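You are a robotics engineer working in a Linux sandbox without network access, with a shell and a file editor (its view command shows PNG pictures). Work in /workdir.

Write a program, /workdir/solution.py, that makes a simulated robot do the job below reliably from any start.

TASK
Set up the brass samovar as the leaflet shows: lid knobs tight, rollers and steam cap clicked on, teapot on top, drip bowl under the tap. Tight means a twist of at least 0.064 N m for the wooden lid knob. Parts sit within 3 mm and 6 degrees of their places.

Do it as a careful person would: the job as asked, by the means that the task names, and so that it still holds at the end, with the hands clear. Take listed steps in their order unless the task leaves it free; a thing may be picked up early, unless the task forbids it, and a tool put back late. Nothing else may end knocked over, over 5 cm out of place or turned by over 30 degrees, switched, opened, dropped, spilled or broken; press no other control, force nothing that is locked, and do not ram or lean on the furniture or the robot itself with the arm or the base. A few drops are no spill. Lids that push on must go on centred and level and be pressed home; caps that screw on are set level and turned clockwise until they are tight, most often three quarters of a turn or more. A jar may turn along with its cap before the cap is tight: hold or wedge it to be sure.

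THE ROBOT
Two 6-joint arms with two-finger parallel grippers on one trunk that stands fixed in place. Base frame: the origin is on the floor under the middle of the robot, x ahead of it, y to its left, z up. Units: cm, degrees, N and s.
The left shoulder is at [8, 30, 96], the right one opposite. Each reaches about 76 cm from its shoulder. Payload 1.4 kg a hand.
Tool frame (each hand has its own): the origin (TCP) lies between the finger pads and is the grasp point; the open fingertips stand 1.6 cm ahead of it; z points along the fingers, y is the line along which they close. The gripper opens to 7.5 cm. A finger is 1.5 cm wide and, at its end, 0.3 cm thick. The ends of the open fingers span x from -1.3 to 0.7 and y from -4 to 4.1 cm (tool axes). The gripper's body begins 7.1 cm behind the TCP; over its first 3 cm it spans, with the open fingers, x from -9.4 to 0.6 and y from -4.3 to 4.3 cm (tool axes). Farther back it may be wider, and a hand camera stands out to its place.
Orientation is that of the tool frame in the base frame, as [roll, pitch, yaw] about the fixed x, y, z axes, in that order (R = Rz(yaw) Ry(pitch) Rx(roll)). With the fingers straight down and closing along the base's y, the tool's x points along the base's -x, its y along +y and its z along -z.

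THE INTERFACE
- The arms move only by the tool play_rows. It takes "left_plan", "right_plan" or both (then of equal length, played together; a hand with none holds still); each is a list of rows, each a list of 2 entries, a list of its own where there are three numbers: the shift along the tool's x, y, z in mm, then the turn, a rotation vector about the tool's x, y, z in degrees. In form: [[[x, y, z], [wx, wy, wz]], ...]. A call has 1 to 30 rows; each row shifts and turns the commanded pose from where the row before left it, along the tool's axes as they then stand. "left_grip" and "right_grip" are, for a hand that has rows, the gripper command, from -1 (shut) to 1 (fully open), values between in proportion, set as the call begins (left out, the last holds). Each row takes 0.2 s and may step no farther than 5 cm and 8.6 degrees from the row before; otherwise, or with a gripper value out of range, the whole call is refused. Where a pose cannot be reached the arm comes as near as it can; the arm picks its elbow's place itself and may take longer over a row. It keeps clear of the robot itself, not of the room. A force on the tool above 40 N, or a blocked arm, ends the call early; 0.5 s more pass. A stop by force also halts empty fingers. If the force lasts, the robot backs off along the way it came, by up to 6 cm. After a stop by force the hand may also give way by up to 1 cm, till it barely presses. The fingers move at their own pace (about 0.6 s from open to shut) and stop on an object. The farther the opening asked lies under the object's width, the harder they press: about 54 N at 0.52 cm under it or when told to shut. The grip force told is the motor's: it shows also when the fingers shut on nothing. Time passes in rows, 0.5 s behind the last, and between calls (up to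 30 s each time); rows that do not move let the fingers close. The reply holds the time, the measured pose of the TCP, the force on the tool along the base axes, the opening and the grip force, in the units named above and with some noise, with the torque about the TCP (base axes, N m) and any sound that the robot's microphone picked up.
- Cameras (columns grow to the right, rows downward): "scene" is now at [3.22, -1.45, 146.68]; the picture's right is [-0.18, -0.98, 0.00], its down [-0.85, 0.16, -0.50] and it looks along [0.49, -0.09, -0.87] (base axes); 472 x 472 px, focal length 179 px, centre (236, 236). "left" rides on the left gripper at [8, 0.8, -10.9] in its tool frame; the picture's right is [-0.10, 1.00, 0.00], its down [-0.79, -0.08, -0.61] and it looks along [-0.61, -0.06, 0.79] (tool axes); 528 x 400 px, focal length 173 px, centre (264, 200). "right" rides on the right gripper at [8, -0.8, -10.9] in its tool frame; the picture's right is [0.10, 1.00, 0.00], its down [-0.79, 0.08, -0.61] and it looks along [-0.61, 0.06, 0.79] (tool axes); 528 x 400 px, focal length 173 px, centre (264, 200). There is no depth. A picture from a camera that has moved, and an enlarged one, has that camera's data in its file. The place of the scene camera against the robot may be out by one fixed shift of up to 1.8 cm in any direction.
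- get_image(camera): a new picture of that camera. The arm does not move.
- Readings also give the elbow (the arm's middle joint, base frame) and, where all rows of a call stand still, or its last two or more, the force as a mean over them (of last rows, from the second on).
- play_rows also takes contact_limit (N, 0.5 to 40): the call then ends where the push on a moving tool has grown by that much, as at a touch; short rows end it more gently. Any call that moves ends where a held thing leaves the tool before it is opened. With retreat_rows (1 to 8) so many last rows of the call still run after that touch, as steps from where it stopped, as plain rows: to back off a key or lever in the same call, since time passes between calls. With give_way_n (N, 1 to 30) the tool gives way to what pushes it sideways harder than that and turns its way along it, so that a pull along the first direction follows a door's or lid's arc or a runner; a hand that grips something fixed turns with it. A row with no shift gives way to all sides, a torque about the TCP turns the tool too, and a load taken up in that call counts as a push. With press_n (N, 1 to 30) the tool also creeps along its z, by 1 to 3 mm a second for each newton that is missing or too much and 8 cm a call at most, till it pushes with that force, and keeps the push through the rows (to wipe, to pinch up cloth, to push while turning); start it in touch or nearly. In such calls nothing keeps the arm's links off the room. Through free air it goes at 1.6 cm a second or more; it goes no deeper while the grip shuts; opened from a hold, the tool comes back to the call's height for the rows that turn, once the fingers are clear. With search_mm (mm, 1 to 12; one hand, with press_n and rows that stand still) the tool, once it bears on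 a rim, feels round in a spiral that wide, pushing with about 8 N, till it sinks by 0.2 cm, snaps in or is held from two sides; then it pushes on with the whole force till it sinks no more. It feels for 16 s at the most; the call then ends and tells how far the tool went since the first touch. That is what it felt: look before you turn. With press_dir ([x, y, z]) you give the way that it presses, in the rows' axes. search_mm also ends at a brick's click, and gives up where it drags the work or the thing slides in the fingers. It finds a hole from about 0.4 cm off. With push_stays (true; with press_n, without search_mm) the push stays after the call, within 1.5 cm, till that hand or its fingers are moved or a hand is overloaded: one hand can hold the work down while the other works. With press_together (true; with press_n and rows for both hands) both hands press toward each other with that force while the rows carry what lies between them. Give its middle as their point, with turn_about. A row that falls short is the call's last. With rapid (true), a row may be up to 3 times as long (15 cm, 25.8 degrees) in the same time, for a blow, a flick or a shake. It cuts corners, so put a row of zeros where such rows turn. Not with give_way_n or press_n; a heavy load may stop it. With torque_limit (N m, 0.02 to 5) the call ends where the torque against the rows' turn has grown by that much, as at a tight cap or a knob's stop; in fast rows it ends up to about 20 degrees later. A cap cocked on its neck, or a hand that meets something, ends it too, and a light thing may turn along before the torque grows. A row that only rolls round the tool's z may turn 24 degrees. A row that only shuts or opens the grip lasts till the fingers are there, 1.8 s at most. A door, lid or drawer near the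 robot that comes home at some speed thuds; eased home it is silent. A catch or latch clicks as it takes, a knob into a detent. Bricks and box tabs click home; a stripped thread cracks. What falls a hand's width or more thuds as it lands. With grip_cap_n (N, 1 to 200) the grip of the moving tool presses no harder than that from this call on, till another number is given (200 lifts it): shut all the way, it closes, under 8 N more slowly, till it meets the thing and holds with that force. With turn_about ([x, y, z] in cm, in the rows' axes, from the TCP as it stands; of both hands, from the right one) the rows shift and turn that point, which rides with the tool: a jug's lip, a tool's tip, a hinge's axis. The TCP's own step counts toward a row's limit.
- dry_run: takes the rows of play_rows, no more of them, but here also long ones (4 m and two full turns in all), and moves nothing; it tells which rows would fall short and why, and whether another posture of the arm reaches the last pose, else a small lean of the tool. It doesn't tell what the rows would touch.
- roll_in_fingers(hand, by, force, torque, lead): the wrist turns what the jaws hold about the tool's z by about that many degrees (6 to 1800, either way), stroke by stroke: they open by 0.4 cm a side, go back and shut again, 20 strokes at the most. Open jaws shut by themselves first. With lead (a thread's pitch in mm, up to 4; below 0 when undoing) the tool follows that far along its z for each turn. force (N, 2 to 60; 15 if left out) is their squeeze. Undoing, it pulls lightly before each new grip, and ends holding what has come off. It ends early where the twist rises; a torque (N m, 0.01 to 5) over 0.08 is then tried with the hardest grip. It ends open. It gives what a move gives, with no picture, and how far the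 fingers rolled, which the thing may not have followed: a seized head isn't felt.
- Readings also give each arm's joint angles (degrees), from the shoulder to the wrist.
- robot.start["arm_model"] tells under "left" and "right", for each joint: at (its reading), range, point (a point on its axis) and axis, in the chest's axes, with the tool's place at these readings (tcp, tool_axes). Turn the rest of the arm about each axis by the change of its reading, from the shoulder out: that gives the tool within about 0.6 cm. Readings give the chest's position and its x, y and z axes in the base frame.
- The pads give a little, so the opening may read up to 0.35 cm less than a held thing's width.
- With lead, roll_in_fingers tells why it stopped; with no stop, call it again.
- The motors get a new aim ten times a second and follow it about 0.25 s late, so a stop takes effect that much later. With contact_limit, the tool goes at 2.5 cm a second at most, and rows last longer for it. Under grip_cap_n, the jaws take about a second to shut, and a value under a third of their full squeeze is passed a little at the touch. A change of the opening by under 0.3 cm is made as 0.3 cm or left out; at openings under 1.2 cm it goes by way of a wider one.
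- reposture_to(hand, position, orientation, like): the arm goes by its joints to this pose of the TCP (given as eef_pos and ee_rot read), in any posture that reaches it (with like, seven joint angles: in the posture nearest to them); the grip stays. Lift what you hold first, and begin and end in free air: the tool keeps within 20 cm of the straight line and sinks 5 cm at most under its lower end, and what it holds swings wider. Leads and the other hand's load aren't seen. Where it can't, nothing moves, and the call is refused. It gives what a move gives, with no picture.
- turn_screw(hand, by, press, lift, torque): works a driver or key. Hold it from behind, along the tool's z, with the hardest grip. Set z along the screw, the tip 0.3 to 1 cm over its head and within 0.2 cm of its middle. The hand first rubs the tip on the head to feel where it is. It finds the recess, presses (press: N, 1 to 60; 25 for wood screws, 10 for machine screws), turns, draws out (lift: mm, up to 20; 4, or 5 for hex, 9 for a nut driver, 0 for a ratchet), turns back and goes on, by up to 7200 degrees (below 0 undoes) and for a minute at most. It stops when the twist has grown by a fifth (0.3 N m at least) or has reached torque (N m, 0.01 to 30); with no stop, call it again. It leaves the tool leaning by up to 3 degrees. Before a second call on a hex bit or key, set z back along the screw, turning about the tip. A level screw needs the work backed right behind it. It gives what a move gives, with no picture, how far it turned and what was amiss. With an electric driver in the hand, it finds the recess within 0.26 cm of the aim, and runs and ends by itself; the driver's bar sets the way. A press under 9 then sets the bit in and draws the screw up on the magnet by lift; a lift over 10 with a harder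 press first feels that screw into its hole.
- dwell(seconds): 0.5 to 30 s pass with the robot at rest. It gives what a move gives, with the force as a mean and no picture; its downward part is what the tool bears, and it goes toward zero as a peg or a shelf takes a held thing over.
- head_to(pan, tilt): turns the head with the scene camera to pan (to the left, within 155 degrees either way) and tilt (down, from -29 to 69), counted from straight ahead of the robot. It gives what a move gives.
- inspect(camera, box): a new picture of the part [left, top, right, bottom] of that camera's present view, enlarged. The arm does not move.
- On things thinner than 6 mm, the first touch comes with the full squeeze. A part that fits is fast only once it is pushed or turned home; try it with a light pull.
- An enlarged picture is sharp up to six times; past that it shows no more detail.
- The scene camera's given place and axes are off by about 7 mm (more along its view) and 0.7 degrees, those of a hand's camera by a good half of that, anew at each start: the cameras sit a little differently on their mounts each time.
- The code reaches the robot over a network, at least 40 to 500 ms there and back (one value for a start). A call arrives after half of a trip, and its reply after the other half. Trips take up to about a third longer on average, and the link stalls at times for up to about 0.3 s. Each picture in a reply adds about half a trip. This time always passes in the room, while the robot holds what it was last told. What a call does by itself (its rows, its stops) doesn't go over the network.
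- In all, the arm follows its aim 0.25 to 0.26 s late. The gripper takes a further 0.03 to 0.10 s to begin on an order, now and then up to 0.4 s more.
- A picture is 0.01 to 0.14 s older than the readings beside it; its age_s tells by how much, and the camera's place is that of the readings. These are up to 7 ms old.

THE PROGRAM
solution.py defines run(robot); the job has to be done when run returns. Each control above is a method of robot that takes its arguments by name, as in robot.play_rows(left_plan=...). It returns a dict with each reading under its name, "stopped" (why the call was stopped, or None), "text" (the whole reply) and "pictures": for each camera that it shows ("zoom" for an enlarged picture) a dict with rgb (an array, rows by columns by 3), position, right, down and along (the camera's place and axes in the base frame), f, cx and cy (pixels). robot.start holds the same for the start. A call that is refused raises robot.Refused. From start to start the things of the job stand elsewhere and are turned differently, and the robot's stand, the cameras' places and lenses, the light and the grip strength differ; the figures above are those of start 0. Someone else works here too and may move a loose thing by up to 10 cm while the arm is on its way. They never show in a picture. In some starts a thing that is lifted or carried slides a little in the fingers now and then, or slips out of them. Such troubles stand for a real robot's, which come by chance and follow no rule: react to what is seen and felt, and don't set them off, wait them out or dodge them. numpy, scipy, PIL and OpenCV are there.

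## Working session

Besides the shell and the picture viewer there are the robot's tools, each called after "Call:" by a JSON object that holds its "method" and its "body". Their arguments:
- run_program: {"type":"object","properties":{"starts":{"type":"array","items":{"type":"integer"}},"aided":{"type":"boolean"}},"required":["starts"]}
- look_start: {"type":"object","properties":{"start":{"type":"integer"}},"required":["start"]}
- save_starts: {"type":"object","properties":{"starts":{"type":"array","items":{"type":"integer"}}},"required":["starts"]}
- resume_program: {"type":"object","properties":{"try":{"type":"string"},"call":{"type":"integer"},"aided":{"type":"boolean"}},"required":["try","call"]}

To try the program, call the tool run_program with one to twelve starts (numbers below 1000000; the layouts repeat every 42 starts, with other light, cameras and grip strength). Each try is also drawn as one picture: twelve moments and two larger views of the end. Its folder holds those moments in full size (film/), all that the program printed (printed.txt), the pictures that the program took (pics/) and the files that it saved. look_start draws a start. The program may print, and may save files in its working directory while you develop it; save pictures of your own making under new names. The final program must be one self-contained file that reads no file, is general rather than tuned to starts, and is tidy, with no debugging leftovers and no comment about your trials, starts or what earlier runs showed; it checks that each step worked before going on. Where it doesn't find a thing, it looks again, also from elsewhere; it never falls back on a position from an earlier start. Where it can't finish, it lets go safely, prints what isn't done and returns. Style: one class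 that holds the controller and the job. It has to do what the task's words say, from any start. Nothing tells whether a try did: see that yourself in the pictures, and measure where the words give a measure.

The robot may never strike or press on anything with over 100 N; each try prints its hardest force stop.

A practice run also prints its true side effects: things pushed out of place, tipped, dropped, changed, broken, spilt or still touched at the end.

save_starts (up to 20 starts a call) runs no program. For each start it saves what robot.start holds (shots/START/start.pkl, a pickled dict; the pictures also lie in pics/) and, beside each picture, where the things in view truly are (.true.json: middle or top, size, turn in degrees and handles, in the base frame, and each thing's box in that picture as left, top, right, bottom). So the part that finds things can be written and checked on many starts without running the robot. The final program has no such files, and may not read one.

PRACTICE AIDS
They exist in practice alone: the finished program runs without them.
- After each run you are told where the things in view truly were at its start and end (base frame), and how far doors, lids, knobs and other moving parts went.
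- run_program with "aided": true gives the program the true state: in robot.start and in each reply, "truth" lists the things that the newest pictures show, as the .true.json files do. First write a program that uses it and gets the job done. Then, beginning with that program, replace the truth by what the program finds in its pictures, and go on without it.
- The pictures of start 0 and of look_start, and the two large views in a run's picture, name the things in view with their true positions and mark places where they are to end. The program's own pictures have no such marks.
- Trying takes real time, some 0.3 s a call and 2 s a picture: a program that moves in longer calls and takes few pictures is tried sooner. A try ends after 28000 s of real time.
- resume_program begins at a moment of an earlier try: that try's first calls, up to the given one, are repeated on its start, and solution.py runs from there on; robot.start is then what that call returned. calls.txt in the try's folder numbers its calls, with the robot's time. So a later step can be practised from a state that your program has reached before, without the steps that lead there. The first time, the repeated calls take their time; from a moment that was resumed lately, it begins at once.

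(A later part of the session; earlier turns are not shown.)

View /workdir/tmp/b.png

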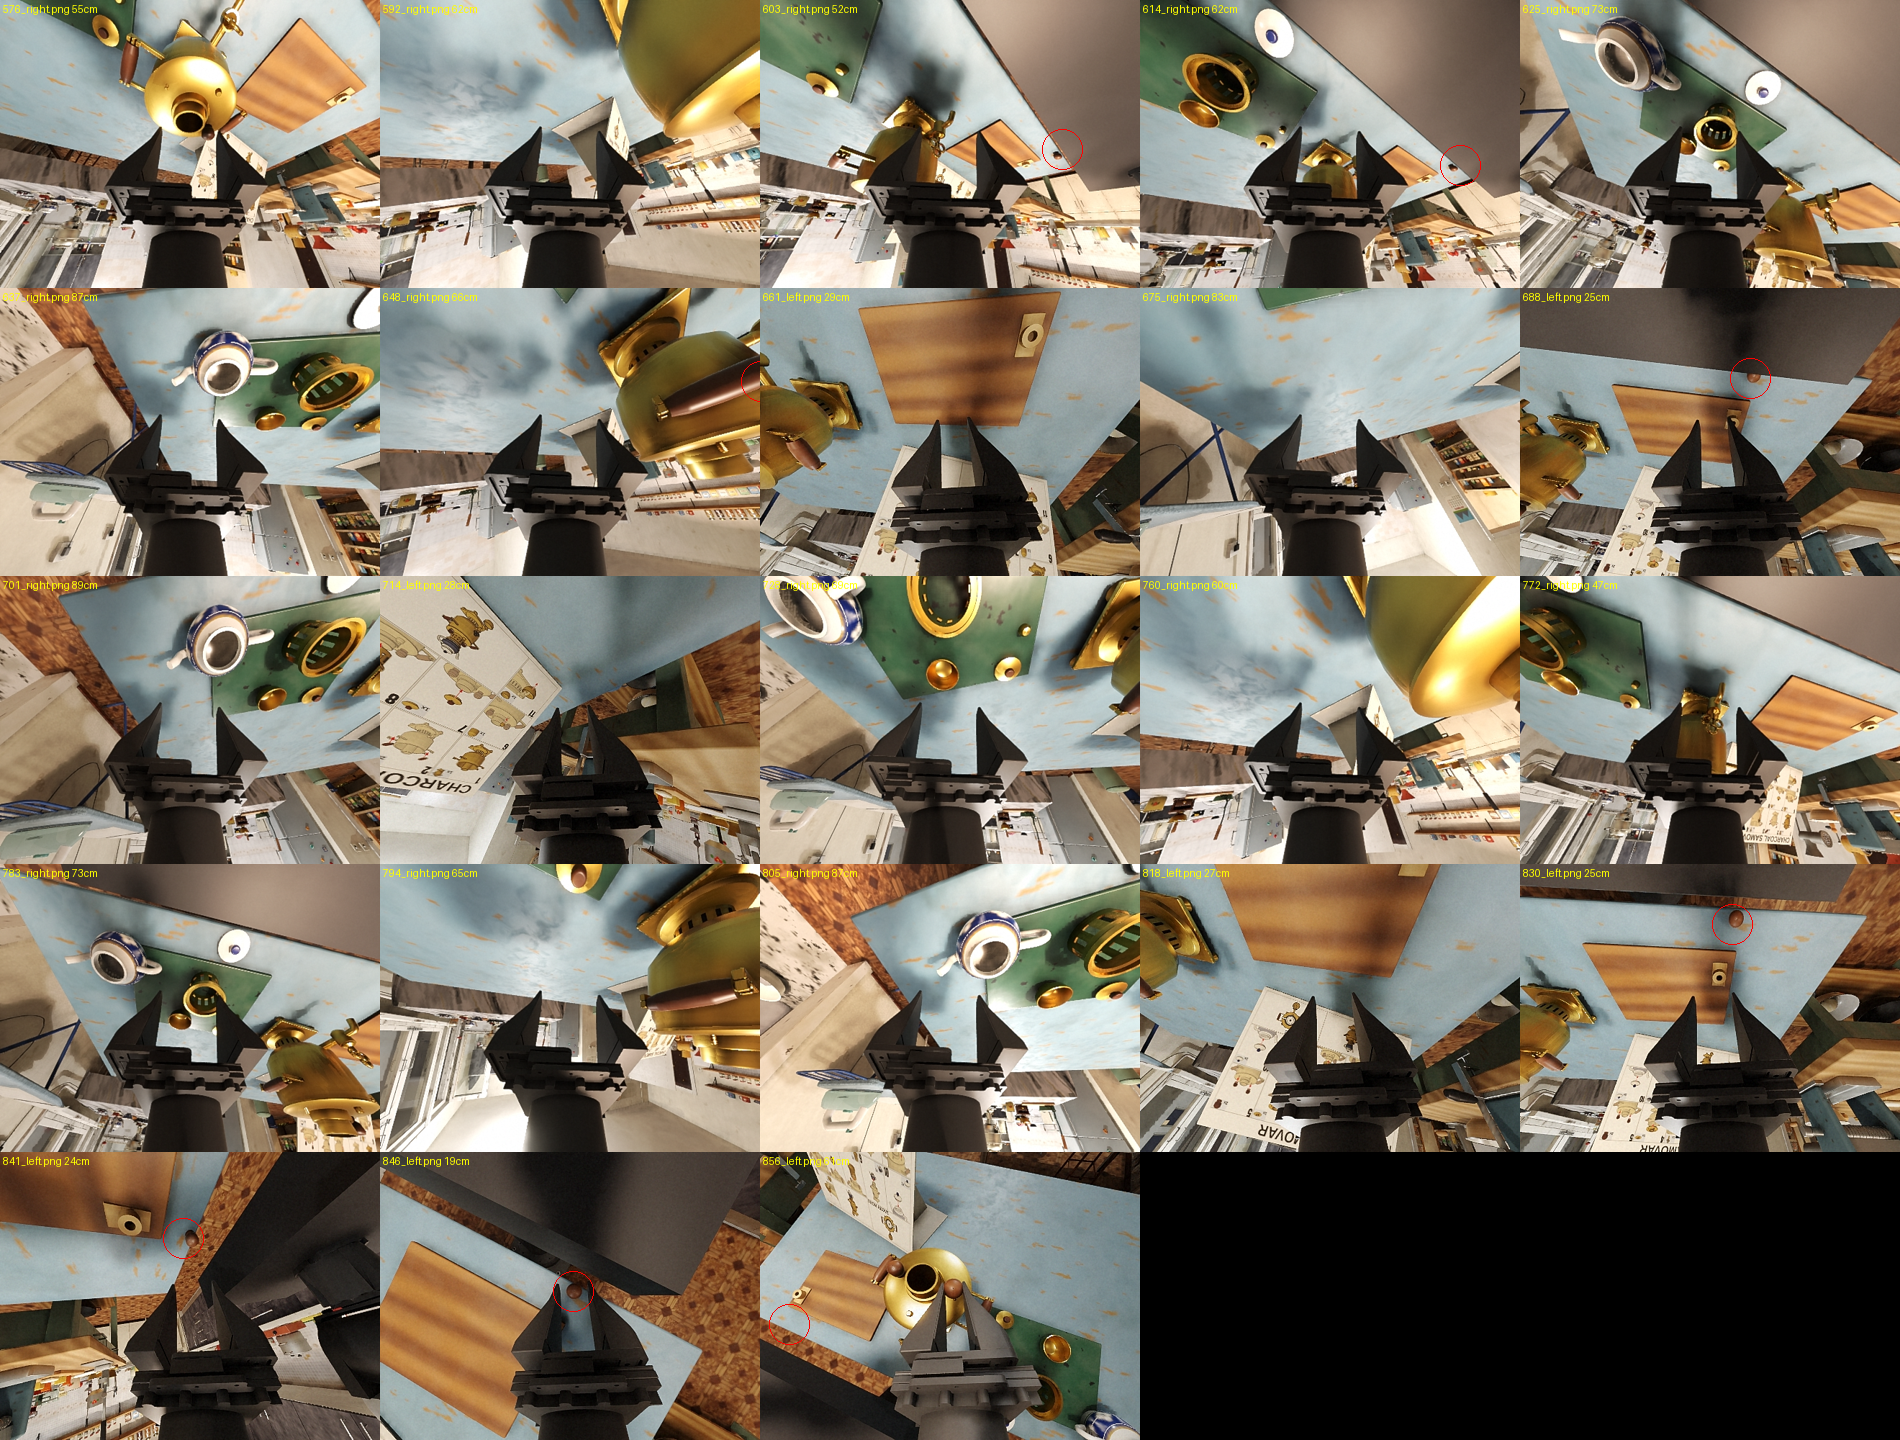

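```bash
cd /workdir; ls; cmp solution.py tmp/full.py && echo same; wc -l solution.py src/*.py; awk 'length>125{print FILENAME": "FNR": "length}' solution.py; ls runs | tail -20
```

```text
__pycache__
ba.py
be.py
bs.py
cal.py
dev.py
dp.py
dry.py
dv.py
ed.py
fin.py
g1.py
g2.py
g3.py
kin0.py
lay.py
lg.py
lib.py
m0.py
m1.py
m2.py
m3.py
m4.py
m5.py
mont.py
oor.py
pics
pm.py
pv.py
runs
shapes0.py
shots
sl.py
solution.py
src
start0
strokes.py
t1.py
t2.py
t21.py
t21b.py
t21c.py
t3.py
t4.py
t5.py
t6.py
tchest.py
tev.py
tev2.py
tev3.py
tev4.py
tev5.py
tev6.py
tev7.py
tmp
tp.py
trake.py
views.py
vw.py
same
  2356 solution.py
   124 src/a_geom.py
   133 src/b_shape.py
   176 src/c_parts.py
   309 src/d_fit.py
   170 src/e_arm.py
    72 src/f_head.py
   174 src/g_see.py
   184 src/h_move.py
   251 src/i_plan.py
   190 src/j_look.py
   573 src/k_job.py
  4712 total
solution.py: 515: 126
solution.py: 889: 126
solution.py: 1361: 128
solution.py: 1402: 129
solution.py: 1411: 128
solution.py: 1491: 131
solution.py: 1526: 127
solution.py: 1544: 126
solution.py: 1553: 129
solution.py: 1687: 127
solution.py: 1697: 126
solution.py: 1768: 126
solution.py: 1815: 126
solution.py: 1881: 128
043_start9
044_start9
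045_start20
045_start21
045_start22
045_start23
045_start24
045_start25
045_start26
045_start27
045_start28
045_start29
047_start21
048_start49
048_start58
048_start63
049_start105
049_start49
049_start58
049_start63
```

```bash
cd /workdir; cat src/j_look.py src/g_see.py
```

```text
    # ------------------------------------------------------------ looking with the hands

    def picture(self, arm, focus=None, radius=0.0):
        """A new picture from a hand's camera, or the head's if there is no arm; enlarged if there is a focus."""
        name, camera = (arm.name, arm.camera) if arm else ('scene', self.head)
        if focus is None:
            data = self.robot.get_image(camera=name)['pictures'][name]
        else:
            lens = Picture(self.robot.start['pictures'][name], camera)
            pixel, depth = lens.project(focus)
            half = np.clip(radius * lens.f / depth / lens.size[1], 1 / 12, 1 / 2) * lens.size
            pixel = np.clip(pixel, half, lens.size - half)
            data = self.enlarged(name, np.r_[pixel - half, pixel + half])
        screens = [self.leaflet, self.chest] + [frame for each in self.arms for frame in (each.hand, *each.fingers)]
        screens += [limb for each in self.arms if each is not arm for limb in each.limbs]
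        picture = Picture(data, camera, self.fixtures[:4] + self.parts, screens)
        picture.cast = self.casts.get(camera, picture.cast)
        return picture

    def watchers(self, focus):
        """The arms whose cameras are near a place and face it."""
        spots = [apply(inv(arm.camera.world), focus) for arm in self.arms]
        return [arm for arm, spot in zip(self.arms, spots)
                if norm(spot) < HAND_SIGHT and (abs(spot[:2]) < spot[2] * np.array([1.3, 1])).all()]

    def views(self, focus, radius, count=3):
        """Enlarged pictures from the hands that face a place, and from the head if they are fewer than the count."""
        return [self.picture(arm, focus, radius) for arm in [*self.watchers(focus), None][:count]]

    def calibrate(self, arm):
        """Finds the hand's camera against its own fingers, and then the hand against the table."""
        pictures = []
        for opening, position, lean in ((3.0, (28, 28, 106), 8), (7.5, (30, 16, 102), 22)):
            R = turn(Z * -15 * arm.side) @ turn(Y * (180 - lean))
            self.travel(arm, pose(np.multiply(position, [1, arm.side, 1]), R), opening, 4)
            pictures.append(self.picture(arm, apply(arm.hand.T, -Z), 4.5))
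            pictures[-1].things = [Frame(finger.T, finger.shape, arm.hand) for finger in arm.fingers]
            pictures[-1].screens = []
        given, doubt = arm.camera.T, [0.45, 0.45, 0.45, 0.4, 0.4, 0.4]
        search(pictures, arm.camera, doubt, (0.3, 0.15, 0.08), 1500)
        fit(pictures, {arm.camera: doubt}, (0.1, 0.06, 0.04), {arm.camera: given})
        if np.mean([picture.support(finger)[0] for picture in pictures for finger in picture.things]) < 0.45:
            raise Failed(f'the {arm.name} camera does not show its fingers')
        self.casts[arm.camera] = self.colour_cast(self.register(arm, (1.2, 0.7, 0.4, 0.2)))

    def track_samovar(self):
        """Finds by the head how far the samovar has slid, which it does easily."""
        picture, start = self.picture(None, self.samovar.middle, 15), self.samovar.T
        picture.things, picture.screens = [self.samovar], picture.screens + self.parts
        if picture.support(self.samovar)[1] < 250:
            return
        found, doubt = [(0.35, start)], np.array([0.4, 0.4, 0, 0, 0, 1.5])
        for extent in (0, 3, 11):
            self.samovar.T = start
            moves = grid_moves(start, (extent, extent, 0, 0, 0, 6 * extent ** 0.5), (0.5, 0.5, 1, 1, 1, 3))
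            snap([picture], self.samovar, moves, 0.4)
            guess = self.samovar.T
            search([picture], self.samovar, doubt, (0.3, 0.3, 0.15), 600)
            fit([picture], {self.samovar: 0.7 * doubt}, (0.15, 0.1, 0.06), {self.samovar: guess})
            found.append((picture.support(self.samovar)[0], self.samovar.T))
            if found[-1][0] > 0.56:
                break
        self.samovar.T = max(found, key=first)[1]
        if self.samovar.T is start:
            raise Failed('the samovar is not where it was')

    def register(self, arm, slacks=(0.4, 0.2)):
        """Learns where the hand truly is from its whole picture, and returns that."""
        picture = self.picture(arm)
        picture.screens += self.parts + [self.table]
        picture.things = self.fixtures[:3]
        doubt = arm.hand_doubt()
        search([picture], arm.hand, doubt, slacks, 1000 * len(slacks))
        picture.things = self.fixtures[:4]
        if len(slacks) > 2:
            snap([picture], self.table, grid_moves(self.table.T, (14, 0, 0, 0, 0, 0), (0.2, 1, 1, 1, 1, 1)), 0.3)
        fitted = fit([picture], {arm.hand: doubt, self.table: [0.2, 0.1, 0, 0, 0, 0.1]}, (0.3, 0.15, 0.08),
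                     {arm.hand: arm.expected})
        arm.learn(fitted[arm.hand])
        return picture

    def viewpoint(self, arm, probes, rises, distances, avoid=None, posture=None):
        """A clear pose of the tool whose camera sees the probes, from other heights and farther if need be; or None.

        It looks across the direction to avoid, and leaves the other arm room to get to the posture.
        """
        n, focus, tree = 2000, probes.mean(0), self.obstacles()
        for more in range(4):
            rise = RANDOM.uniform(max(rises[0] - 14 * more, 8), min(rises[1] + 14 * more, 85), n)
            far = RANDOM.uniform(distances[0], distances[1] + 3 * more, n)
            azimuth = heading(focus - arm.shoulder) + RANDOM.uniform(-100, 100, n)
            sight = joint(focus, 2, azimuth) @ joint((0, 0, 0), 1, rise) @ pose(R=np.c_[Y, Z, X])
            cameras = sight @ joint((0, 0, 0), 2, RANDOM.uniform(-25, 25, n)) @ joint((0, 0, 0), 0, -RANDOM.uniform(16, 34, n))
            cameras[:, :3, 3] -= far[:, None] * sight[:, :3, 2]
            tools = cameras @ inv(arm.camera.T)
            q = arm.reach(tools)
            costs = far / 25 + norm(q - arm.q, axis=1) / 400
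            if avoid is not None:
                costs += 2 * np.sin(np.radians(azimuth - heading(avoid) + 90)) ** 2
            good = np.flatnonzero(arm.room(q) > 6)
            good = good[np.argsort(costs[good])]
            if len(good):
                good = good[np.minimum(self.path_clearance(arm, q[good], tree), self.apart(arm, q[good], posture)) > 1.9][:50]
            if len(good) > 4:
                break
        if not len(good):
            return None
        other = self.other(arm)
        screens = [self.samovar, self.leaflet, self.chest, other.hand, *other.fingers, *other.limbs]
        screens += [part for part in self.parts if part.seat or norm(part.middle - focus) > 1]
        for k in good:
            costs[k] += 3 * hidden_by(screens, cameras[k, :3, 3], probes).mean()
        return tools[good[costs[good].argmin()]]

    def observe(self, pictures, free, slacks=(0.2, 0.1, 0.05), priors=None):
        """Fits the free things and the cameras that took the pictures. The arms learn from it; the head stays."""
        arms = [arm for arm in self.arms if any(picture.camera is arm.camera for picture in pictures)]
        free = {**free, **{arm.hand: arm.hand_doubt() for arm in arms}, self.head: [0.02, 0.02, 0.02, 0.05, 0.05, 0.02]}
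        head = self.head.T
        fitted = fit(pictures, free, slacks, priors)
        self.head.T = head
        for arm in arms:
            arm.learn(fitted[arm.hand])

    def recognise(self, pictures, part):
        """Tries every way in which the part may rest near its place, keeps the best, and returns its score."""
        kind, middle = part.kind, part.middle
        spots = middle + 0.2 * (np.stack(np.mgrid[:15, :15, :1], -1).reshape(-1, 3) - [7, 7, 0])
        spots[:, 2] = self.floor(spots)
        views = [picture.cut(middle, kind.shape.reach + 2, [part], 2) for picture in pictures]
        starts = [part.T]
        for tilt in () if self.aloft(part) else self.rests(kind):
            found = []
            for yaw in kind.yaws(tilt, 360 if kind is LID else 15):
                part.T = shifted(kind.resting(tilt, yaw), spots.mean(0))
                found.append((snap(views, part, shifted(np.eye(4), spots - spots.mean(0)), 0.12), part.T))
            starts += [T for _, T in sorted(found, key=first, reverse=True)[:3]]
        found = []
        for part.T in starts:
            found.append((self.refine(pictures, part), part.T))
        score, part.T = max(found, key=first)
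        return score

    def refute(self, part):
        self.forget(part)
        self.refuted.append(part)
        raise Failed(f'the {part.kind.name} is not where it seemed')

    def examine(self, part):
        """Takes a close look at a loose part from above."""
        arm = self.look_at(apply(part.T, part.shape.surface[::40]), (40, 60), (19, 25))
        pictures = [self.picture(each, part.middle, part.shape.reach + 2) for each in (arm, None)]
        if self.recognise(pictures, part) < 0.3:
            self.refute(part)
        part.examined = True
        return pictures

    def look_at(self, probes, rises, distances):
        """Takes a hand, the nearer if it can, to look at the probes, and returns its arm."""
        for arm in self.arms[::-1 if probes[:, 1].mean() < 0 else 1]:
            self.park(self.other(arm))
            tool = self.viewpoint(arm, probes, rises, distances)
            if tool is not None:
                self.travel(arm, tool, pace=4)
                self.register(arm)
                return arm
        raise Failed('no hand finds a place to look from')

    def loose(self, kind):
        """The loose parts of a kind. If none is known, the hands look over the table, first where the head can't see."""
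        spots = self.spots(2.5)
        spots = spots[self.obstacles().query(spots + Z)[0] > 1]
        eye, close = self.head.world[:3, 3], norm(spots - spots[:, None], axis=-1) < 9
        odds = np.exp(-norm(spots - self.samovar.T[:3, 3] + 12 * X, axis=1) / 30) * ~hidden_by([self.leaflet], eye, spots + Z)
        odds *= 1 + 7 * hidden_by([self.chest, self.samovar, *self.parts], eye, spots + 0.3 * Z)
        for looks in range(13):
            found = [part for part in self.parts if part.kind is kind and not part.seat]
            if found:
                return found
            self.fallen.add(kind)
            if looks < 12:
                patch = close[(close @ odds * RANDOM.uniform(0.7, 1, len(spots))).argmax()]
                probes = RANDOM.choice(spots[patch], 30, p=odds[patch] / odds[patch].sum()) + Z
                picture = self.mosaic(self.look_at(probes, (45, 75), (24, 30)))
                self.find_parts(picture)
                picture.screens = self.fixtures + self.parts
                odds *= np.where(self.shows(picture, spots, HAND_SIGHT), 0.1, np.where(patch, 0.5, 1))
        self.refuted = []
        raise Missing(f'no {kind.name} is in sight')

    # ------------------------------------------------------------ seeing the table

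    def floor(self, points, reach=0.0):
        """The height of the table or board under the points, or within reach of them."""
        height = np.full(np.shape(points)[:-1], TABLE_HEIGHT)
        for board in self.boards:
            height += (np.abs(apply(inv(board.T), points)[..., :2]) - BOARD_HALF).max(-1) < reach
        return height

    def mosaic(self, arm=None):
        """The table as a hand sees it, or else the head, put together from enlarged pictures."""
        name, camera = (arm.name, arm.camera) if arm else ('scene', self.head)
        lens = Picture(self.robot.start['pictures'][name], camera)
        side, low, high = lens.size // (3 if arm else 6), np.zeros(2, int), lens.size
        if not arm:
            corners = lens.project(np.array(list(itertools.product((18, 78), (-72, 58), (74, 82)))))[0].astype(int)
            low, high = corners.min(0), corners.max(0)
        span = np.minimum(-((low - high) // side), lens.size // side) * side
        low = np.clip(low, 0, lens.size - span)
        us, vs = map(range, low, low + span, side)
        tiles = [[self.enlarged(name, np.r_[u, v, side + [u, v]]) for u in us] for v in vs]
        rgb = np.vstack([np.hstack([tile['rgb'] for tile in row]) for row in tiles])
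        return Picture(dict(tiles[0][0], rgb=rgb), camera)

    def enlarged(self, name, box):
        return self.robot.inspect(camera=name, box=[int(edge) for edge in box])['pictures']['zoom']

    def locate_fixture(self, picture, shape, xs, ys, yaws, step):
        """The best place for an upright thing within the ranges, block by block."""
        best = -1, None
        for x, y in itertools.product(np.arange(xs[0] + 7, xs[1] + 7, 14), np.arange(ys[0] + 7, ys[1] + 7, 14)):
            for yaw in yaws:
                thing = Frame(upright((x, y, TABLE_HEIGHT), yaw), shape)
                picture.things = [thing]
                score = snap([picture], thing, grid_moves(thing.T, (7, 7, 0, 0, 0, 4), (step, step, 1, 1, 1, 2)), step)
                best = max(best, (score, thing), key=first)
        return best[1]

    def find_fixtures(self, picture):
        """Finds the samovar, the boards and the table, by them the head camera's true pose, and then the rest."""
        self.chest = Frame(np.eye(4), CHEST)
        picture.screens = [self.chest]
        coarse = picture.cut(np.array([50, 0, TABLE_HEIGHT]), 200, [], 3)
        self.samovar = self.locate_fixture(coarse, SAMOVAR, (32, 74), (-28, 14), (-9, 0, 9), 0.5)
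        x, y = self.samovar.T[:2, 3]
        self.boards = [self.locate_fixture(coarse, shape, (x - 22, x + 6), (y + side - 14, y + side + 14), (-9, 0, 9), 0.6)
                       for shape, side in ((CUTTING_BOARD, 29), (GREEN_BOARD, -29))]
        self.table = self.locate_fixture(coarse, TABLE, (x - 38, x - 10), (y - 14, y + 14), (0,), 0.7)
        coarse.things = picture.things = [self.samovar, *self.boards, self.table]
        free = {thing: [1, 1, 0, 0, 0, 2] for thing in picture.things}
        fit([coarse], {self.head: [1.3, 1.3, 1.5, 0.7, 0.7, 0.7], **free}, (1, 0.7, 0.5, 0.3))
        for thing in picture.things:
            search([coarse], thing, [0.4, 0.4, 0, 0, 0, 1.5], (0.4, 0.2), 500)
        fit([picture], {self.head: [1.3, 1.3, 1.5, 0.7, 0.7, 0.7], **free}, (0.4, 0.25, 0.15, 0.1, 0.06),
            {self.head: np.eye(4)})
        if min(picture.support(thing)[0] for thing in picture.things[:3]) < 0.45:
            raise Failed('the samovar and its boards were not found')
        x, y = self.boards[0].T[:2, 3]
        self.leaflet = self.locate_fixture(coarse, LEAFLET, (x + 8, x + 36), (y - 12, y + 16), (-18, -9, 0, 9, 18), 0.7)
        self.fixtures, picture.things = picture.things + [self.leaflet, self.chest], [self.chest]
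        snap([picture], self.chest, shifted(np.eye(4), np.outer(np.arange(-3, 3, 0.1), X)), 0.15)

    def aloft(self, part):
        return part.middle[2] > TABLE_HEIGHT + 7

    def resting_doubt(self, part, shift, yaw):
        """How far a part's pose may be off, given that it rests on the table or leans on a board's edge."""
        if self.aloft(part):
            return doubt_about(part, (shift, shift, shift), (4, 4, yaw))
        spread = self.floor(apply(part.world, part.shape.surface[::20]))
        if spread.min() < spread.max():
            return doubt_about(part, (shift, shift, 1.5 * shift), (35 * shift, 35 * shift, yaw))
        lean = 0.5 if abs(part.world[2, 2]) > 0.7 else 4
        return doubt_about(part, (shift, shift, 0.06), (lean, lean, yaw))

    def ground(self, part, picture):
        """Moves a part that seems to float over the table, or to be sunk in it, along the line of sight."""
        points, ray = apply(part.world, part.shape.surface), part.middle - picture.camera.world[:3, 3]
        rise = np.clip(0, (self.floor(points, -0.4) - points[:, 2]).max(), (self.floor(points, 0.3) - points[:, 2]).max())
        if not self.aloft(part):
            part.move(pose(rise * ray / min(ray[2], -0.4 * norm(ray))))

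    def rests(self, kind):
        return kind.rests + kind.falls * (kind in self.fallen)

    def guesses(self, picture, kind, spots):
        """The likeliest poses of a kind of part at the spots, by its colour and its edges."""
        size = int(kind.shape.reach * picture.f / norm(spots.mean(0) - picture.camera.world[:3, 3])) + 1
        share = cv2.blur(picture.coloured(kind.colour).astype(np.float32), (size, size))
        spots = spots[picture.sample(share, spots + Z * min(kind.shape.middle[2], 0.6 * kind.shape.reach)) > 0.1]
        blocks, found = np.floor(spots[:, :2] / 9) @ [1, 1000], []
        for block in np.unique(blocks):
            here = spots[blocks == block]
            for tilt in self.rests(kind):
                for yaw in kind.yaws(tilt, 360 if kind is LID else 20):
                    part = Part(kind, shifted(kind.resting(tilt, yaw), here.mean(0)))
                    picture.things, picture.screens = [part], []
                    found.append((snap([picture], part, shifted(np.eye(4), here - here.mean(0)), 0.2), part))
        chosen = []
        for _, part in sorted(found, key=first, reverse=True):
            near = [other for other in chosen if norm(other.middle - part.middle) < 0.7 * kind.shape.reach]
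            if len(near) < 3 and all(angle_between(other.T[:3, 2], part.T[:3, 2]) > 50 for other in near):
                chosen.append(part)
        return chosen[:8]

    def refine(self, pictures, part):
        """Fits a guess closely and returns how sure it is."""
        views = [picture.cut(part.middle, part.shape.reach + 1.5, [part]) for picture in pictures]
        search(views, part, self.resting_doubt(part, 0.25, 8), (0.2, 0.12, 0.07), 600)
        for shift in (0.25, 0.1):
            self.ground(part, pictures[0])
            fit(views, {part: self.resting_doubt(part, shift, 8)}, (0.6 * shift, 0.08))
        if part.kind.period and part.T[2, 2] > 0.7:
            tries, start = [], part.T
            for yaw in np.arange(0, part.kind.period, 4):
                part.T = start @ upright((0, 0, 0), yaw)
                tries.append((sum(view.support(part)[0] for view in views), part.T))
            part.T = max(tries, key=first)[1]
            fit(views, {part: self.resting_doubt(part, 0.15, 4)}, (0.15, 0.08))
        return np.average([view.score(part) for view in views], weights=[view.support(part)[1] + 1e-3 for view in views])

    def spots(self, step):
        """A grid of the places within reach where a part may lie, clear of the table's edges."""
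        xs, ys = np.arange(1, 55, step), np.arange(3.5 - TABLE_SIZE[1] / 2, TABLE_SIZE[1] / 2 - 3.5, step)
        spots = apply(self.table.T, np.stack(np.meshgrid(xs, ys, 0), -1).reshape(-1, 3))
        spots[:, 2] = self.floor(spots)
        return spots[np.min([norm(spots - arm.shoulder, axis=1) for arm in self.arms], 0) < 76]

    def shows(self, picture, spots, within=200):
        """At which of the spots, within a distance of the camera, a part would show in the picture."""
        near = norm(spots - picture.camera.world[:3, 3], axis=1) < within
        return near & picture.holds(picture.project(spots + Z)[0], 12) & ~picture.hidden(spots + 1.2 * Z)

    def colour_cast(self, picture):
        """How far the light and the camera shift the table's colour."""
        spots = self.spots(2)
        return np.median(picture.sample(picture.chroma, spots[self.shows(picture, spots)]), 0) - [-0.13, -0.02]

    def forget(self, part):
        self.parts = [other for other in self.parts if not other.carried_by(part)]

    def missing(self, kind):
        return KINDS.count(kind) - sum(part.kind is kind for part in self.parts)

    def refutations(self, part):
        """How often a closer look has shown no such part at its place."""
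        return sum(other.kind is part.kind and norm(other.middle - part.middle) < 1.5 for other in self.refuted)

    def find_parts(self, picture):
        """Forgets the loose parts that the picture belies, and looks for those that are missing, the larger ones first."""
        picture.things, picture.screens = [], self.fixtures + self.parts
        picture.cast = self.casts[picture.camera] = self.colour_cast(picture)
        near = 200 if picture.camera is self.head else HAND_SIGHT
        for part in [part for part in self.parts if not part.parent and not self.aloft(part)]:
            in_view = picture.support(part)[1] > 30 and norm(part.middle - picture.camera.world[:3, 3]) < near
            if in_view and picture.score(part) < 0.4 and self.refine([picture], part) < 0.33:
                self.forget(part)
        picture.screens = self.fixtures + self.parts
        spots = self.spots(0.3)
        spots = spots[self.shows(picture, spots, near)]
        coarse = picture.cut(spots.mean(0), 200, [], 2)
        for kind in dict.fromkeys(KINDS):
            wanted = self.missing(kind)
            picture.screens = self.fixtures + self.parts
            scored = [(self.refine([picture], part) - 0.1 * self.refutations(part), part)
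                      for part in (self.guesses(coarse, kind, spots) if wanted else [])]
            for score, part in sorted(scored, key=first, reverse=True):
                taken = cKDTree(np.vstack([apply(t.world, t.shape.surface) for t in self.parts + [self.samovar]]))
                clash = (taken.query(apply(part.T, part.shape.surface[::5]), distance_upper_bound=0.3)[0] < 0.3).mean()
                if wanted and score > 0.36 and clash < 0.1:
                    self.parts.append(part)
                    picture.screens, wanted = [part], wanted - 1
                    spots = spots[~picture.hidden(spots + 0.7 * Z)]
```

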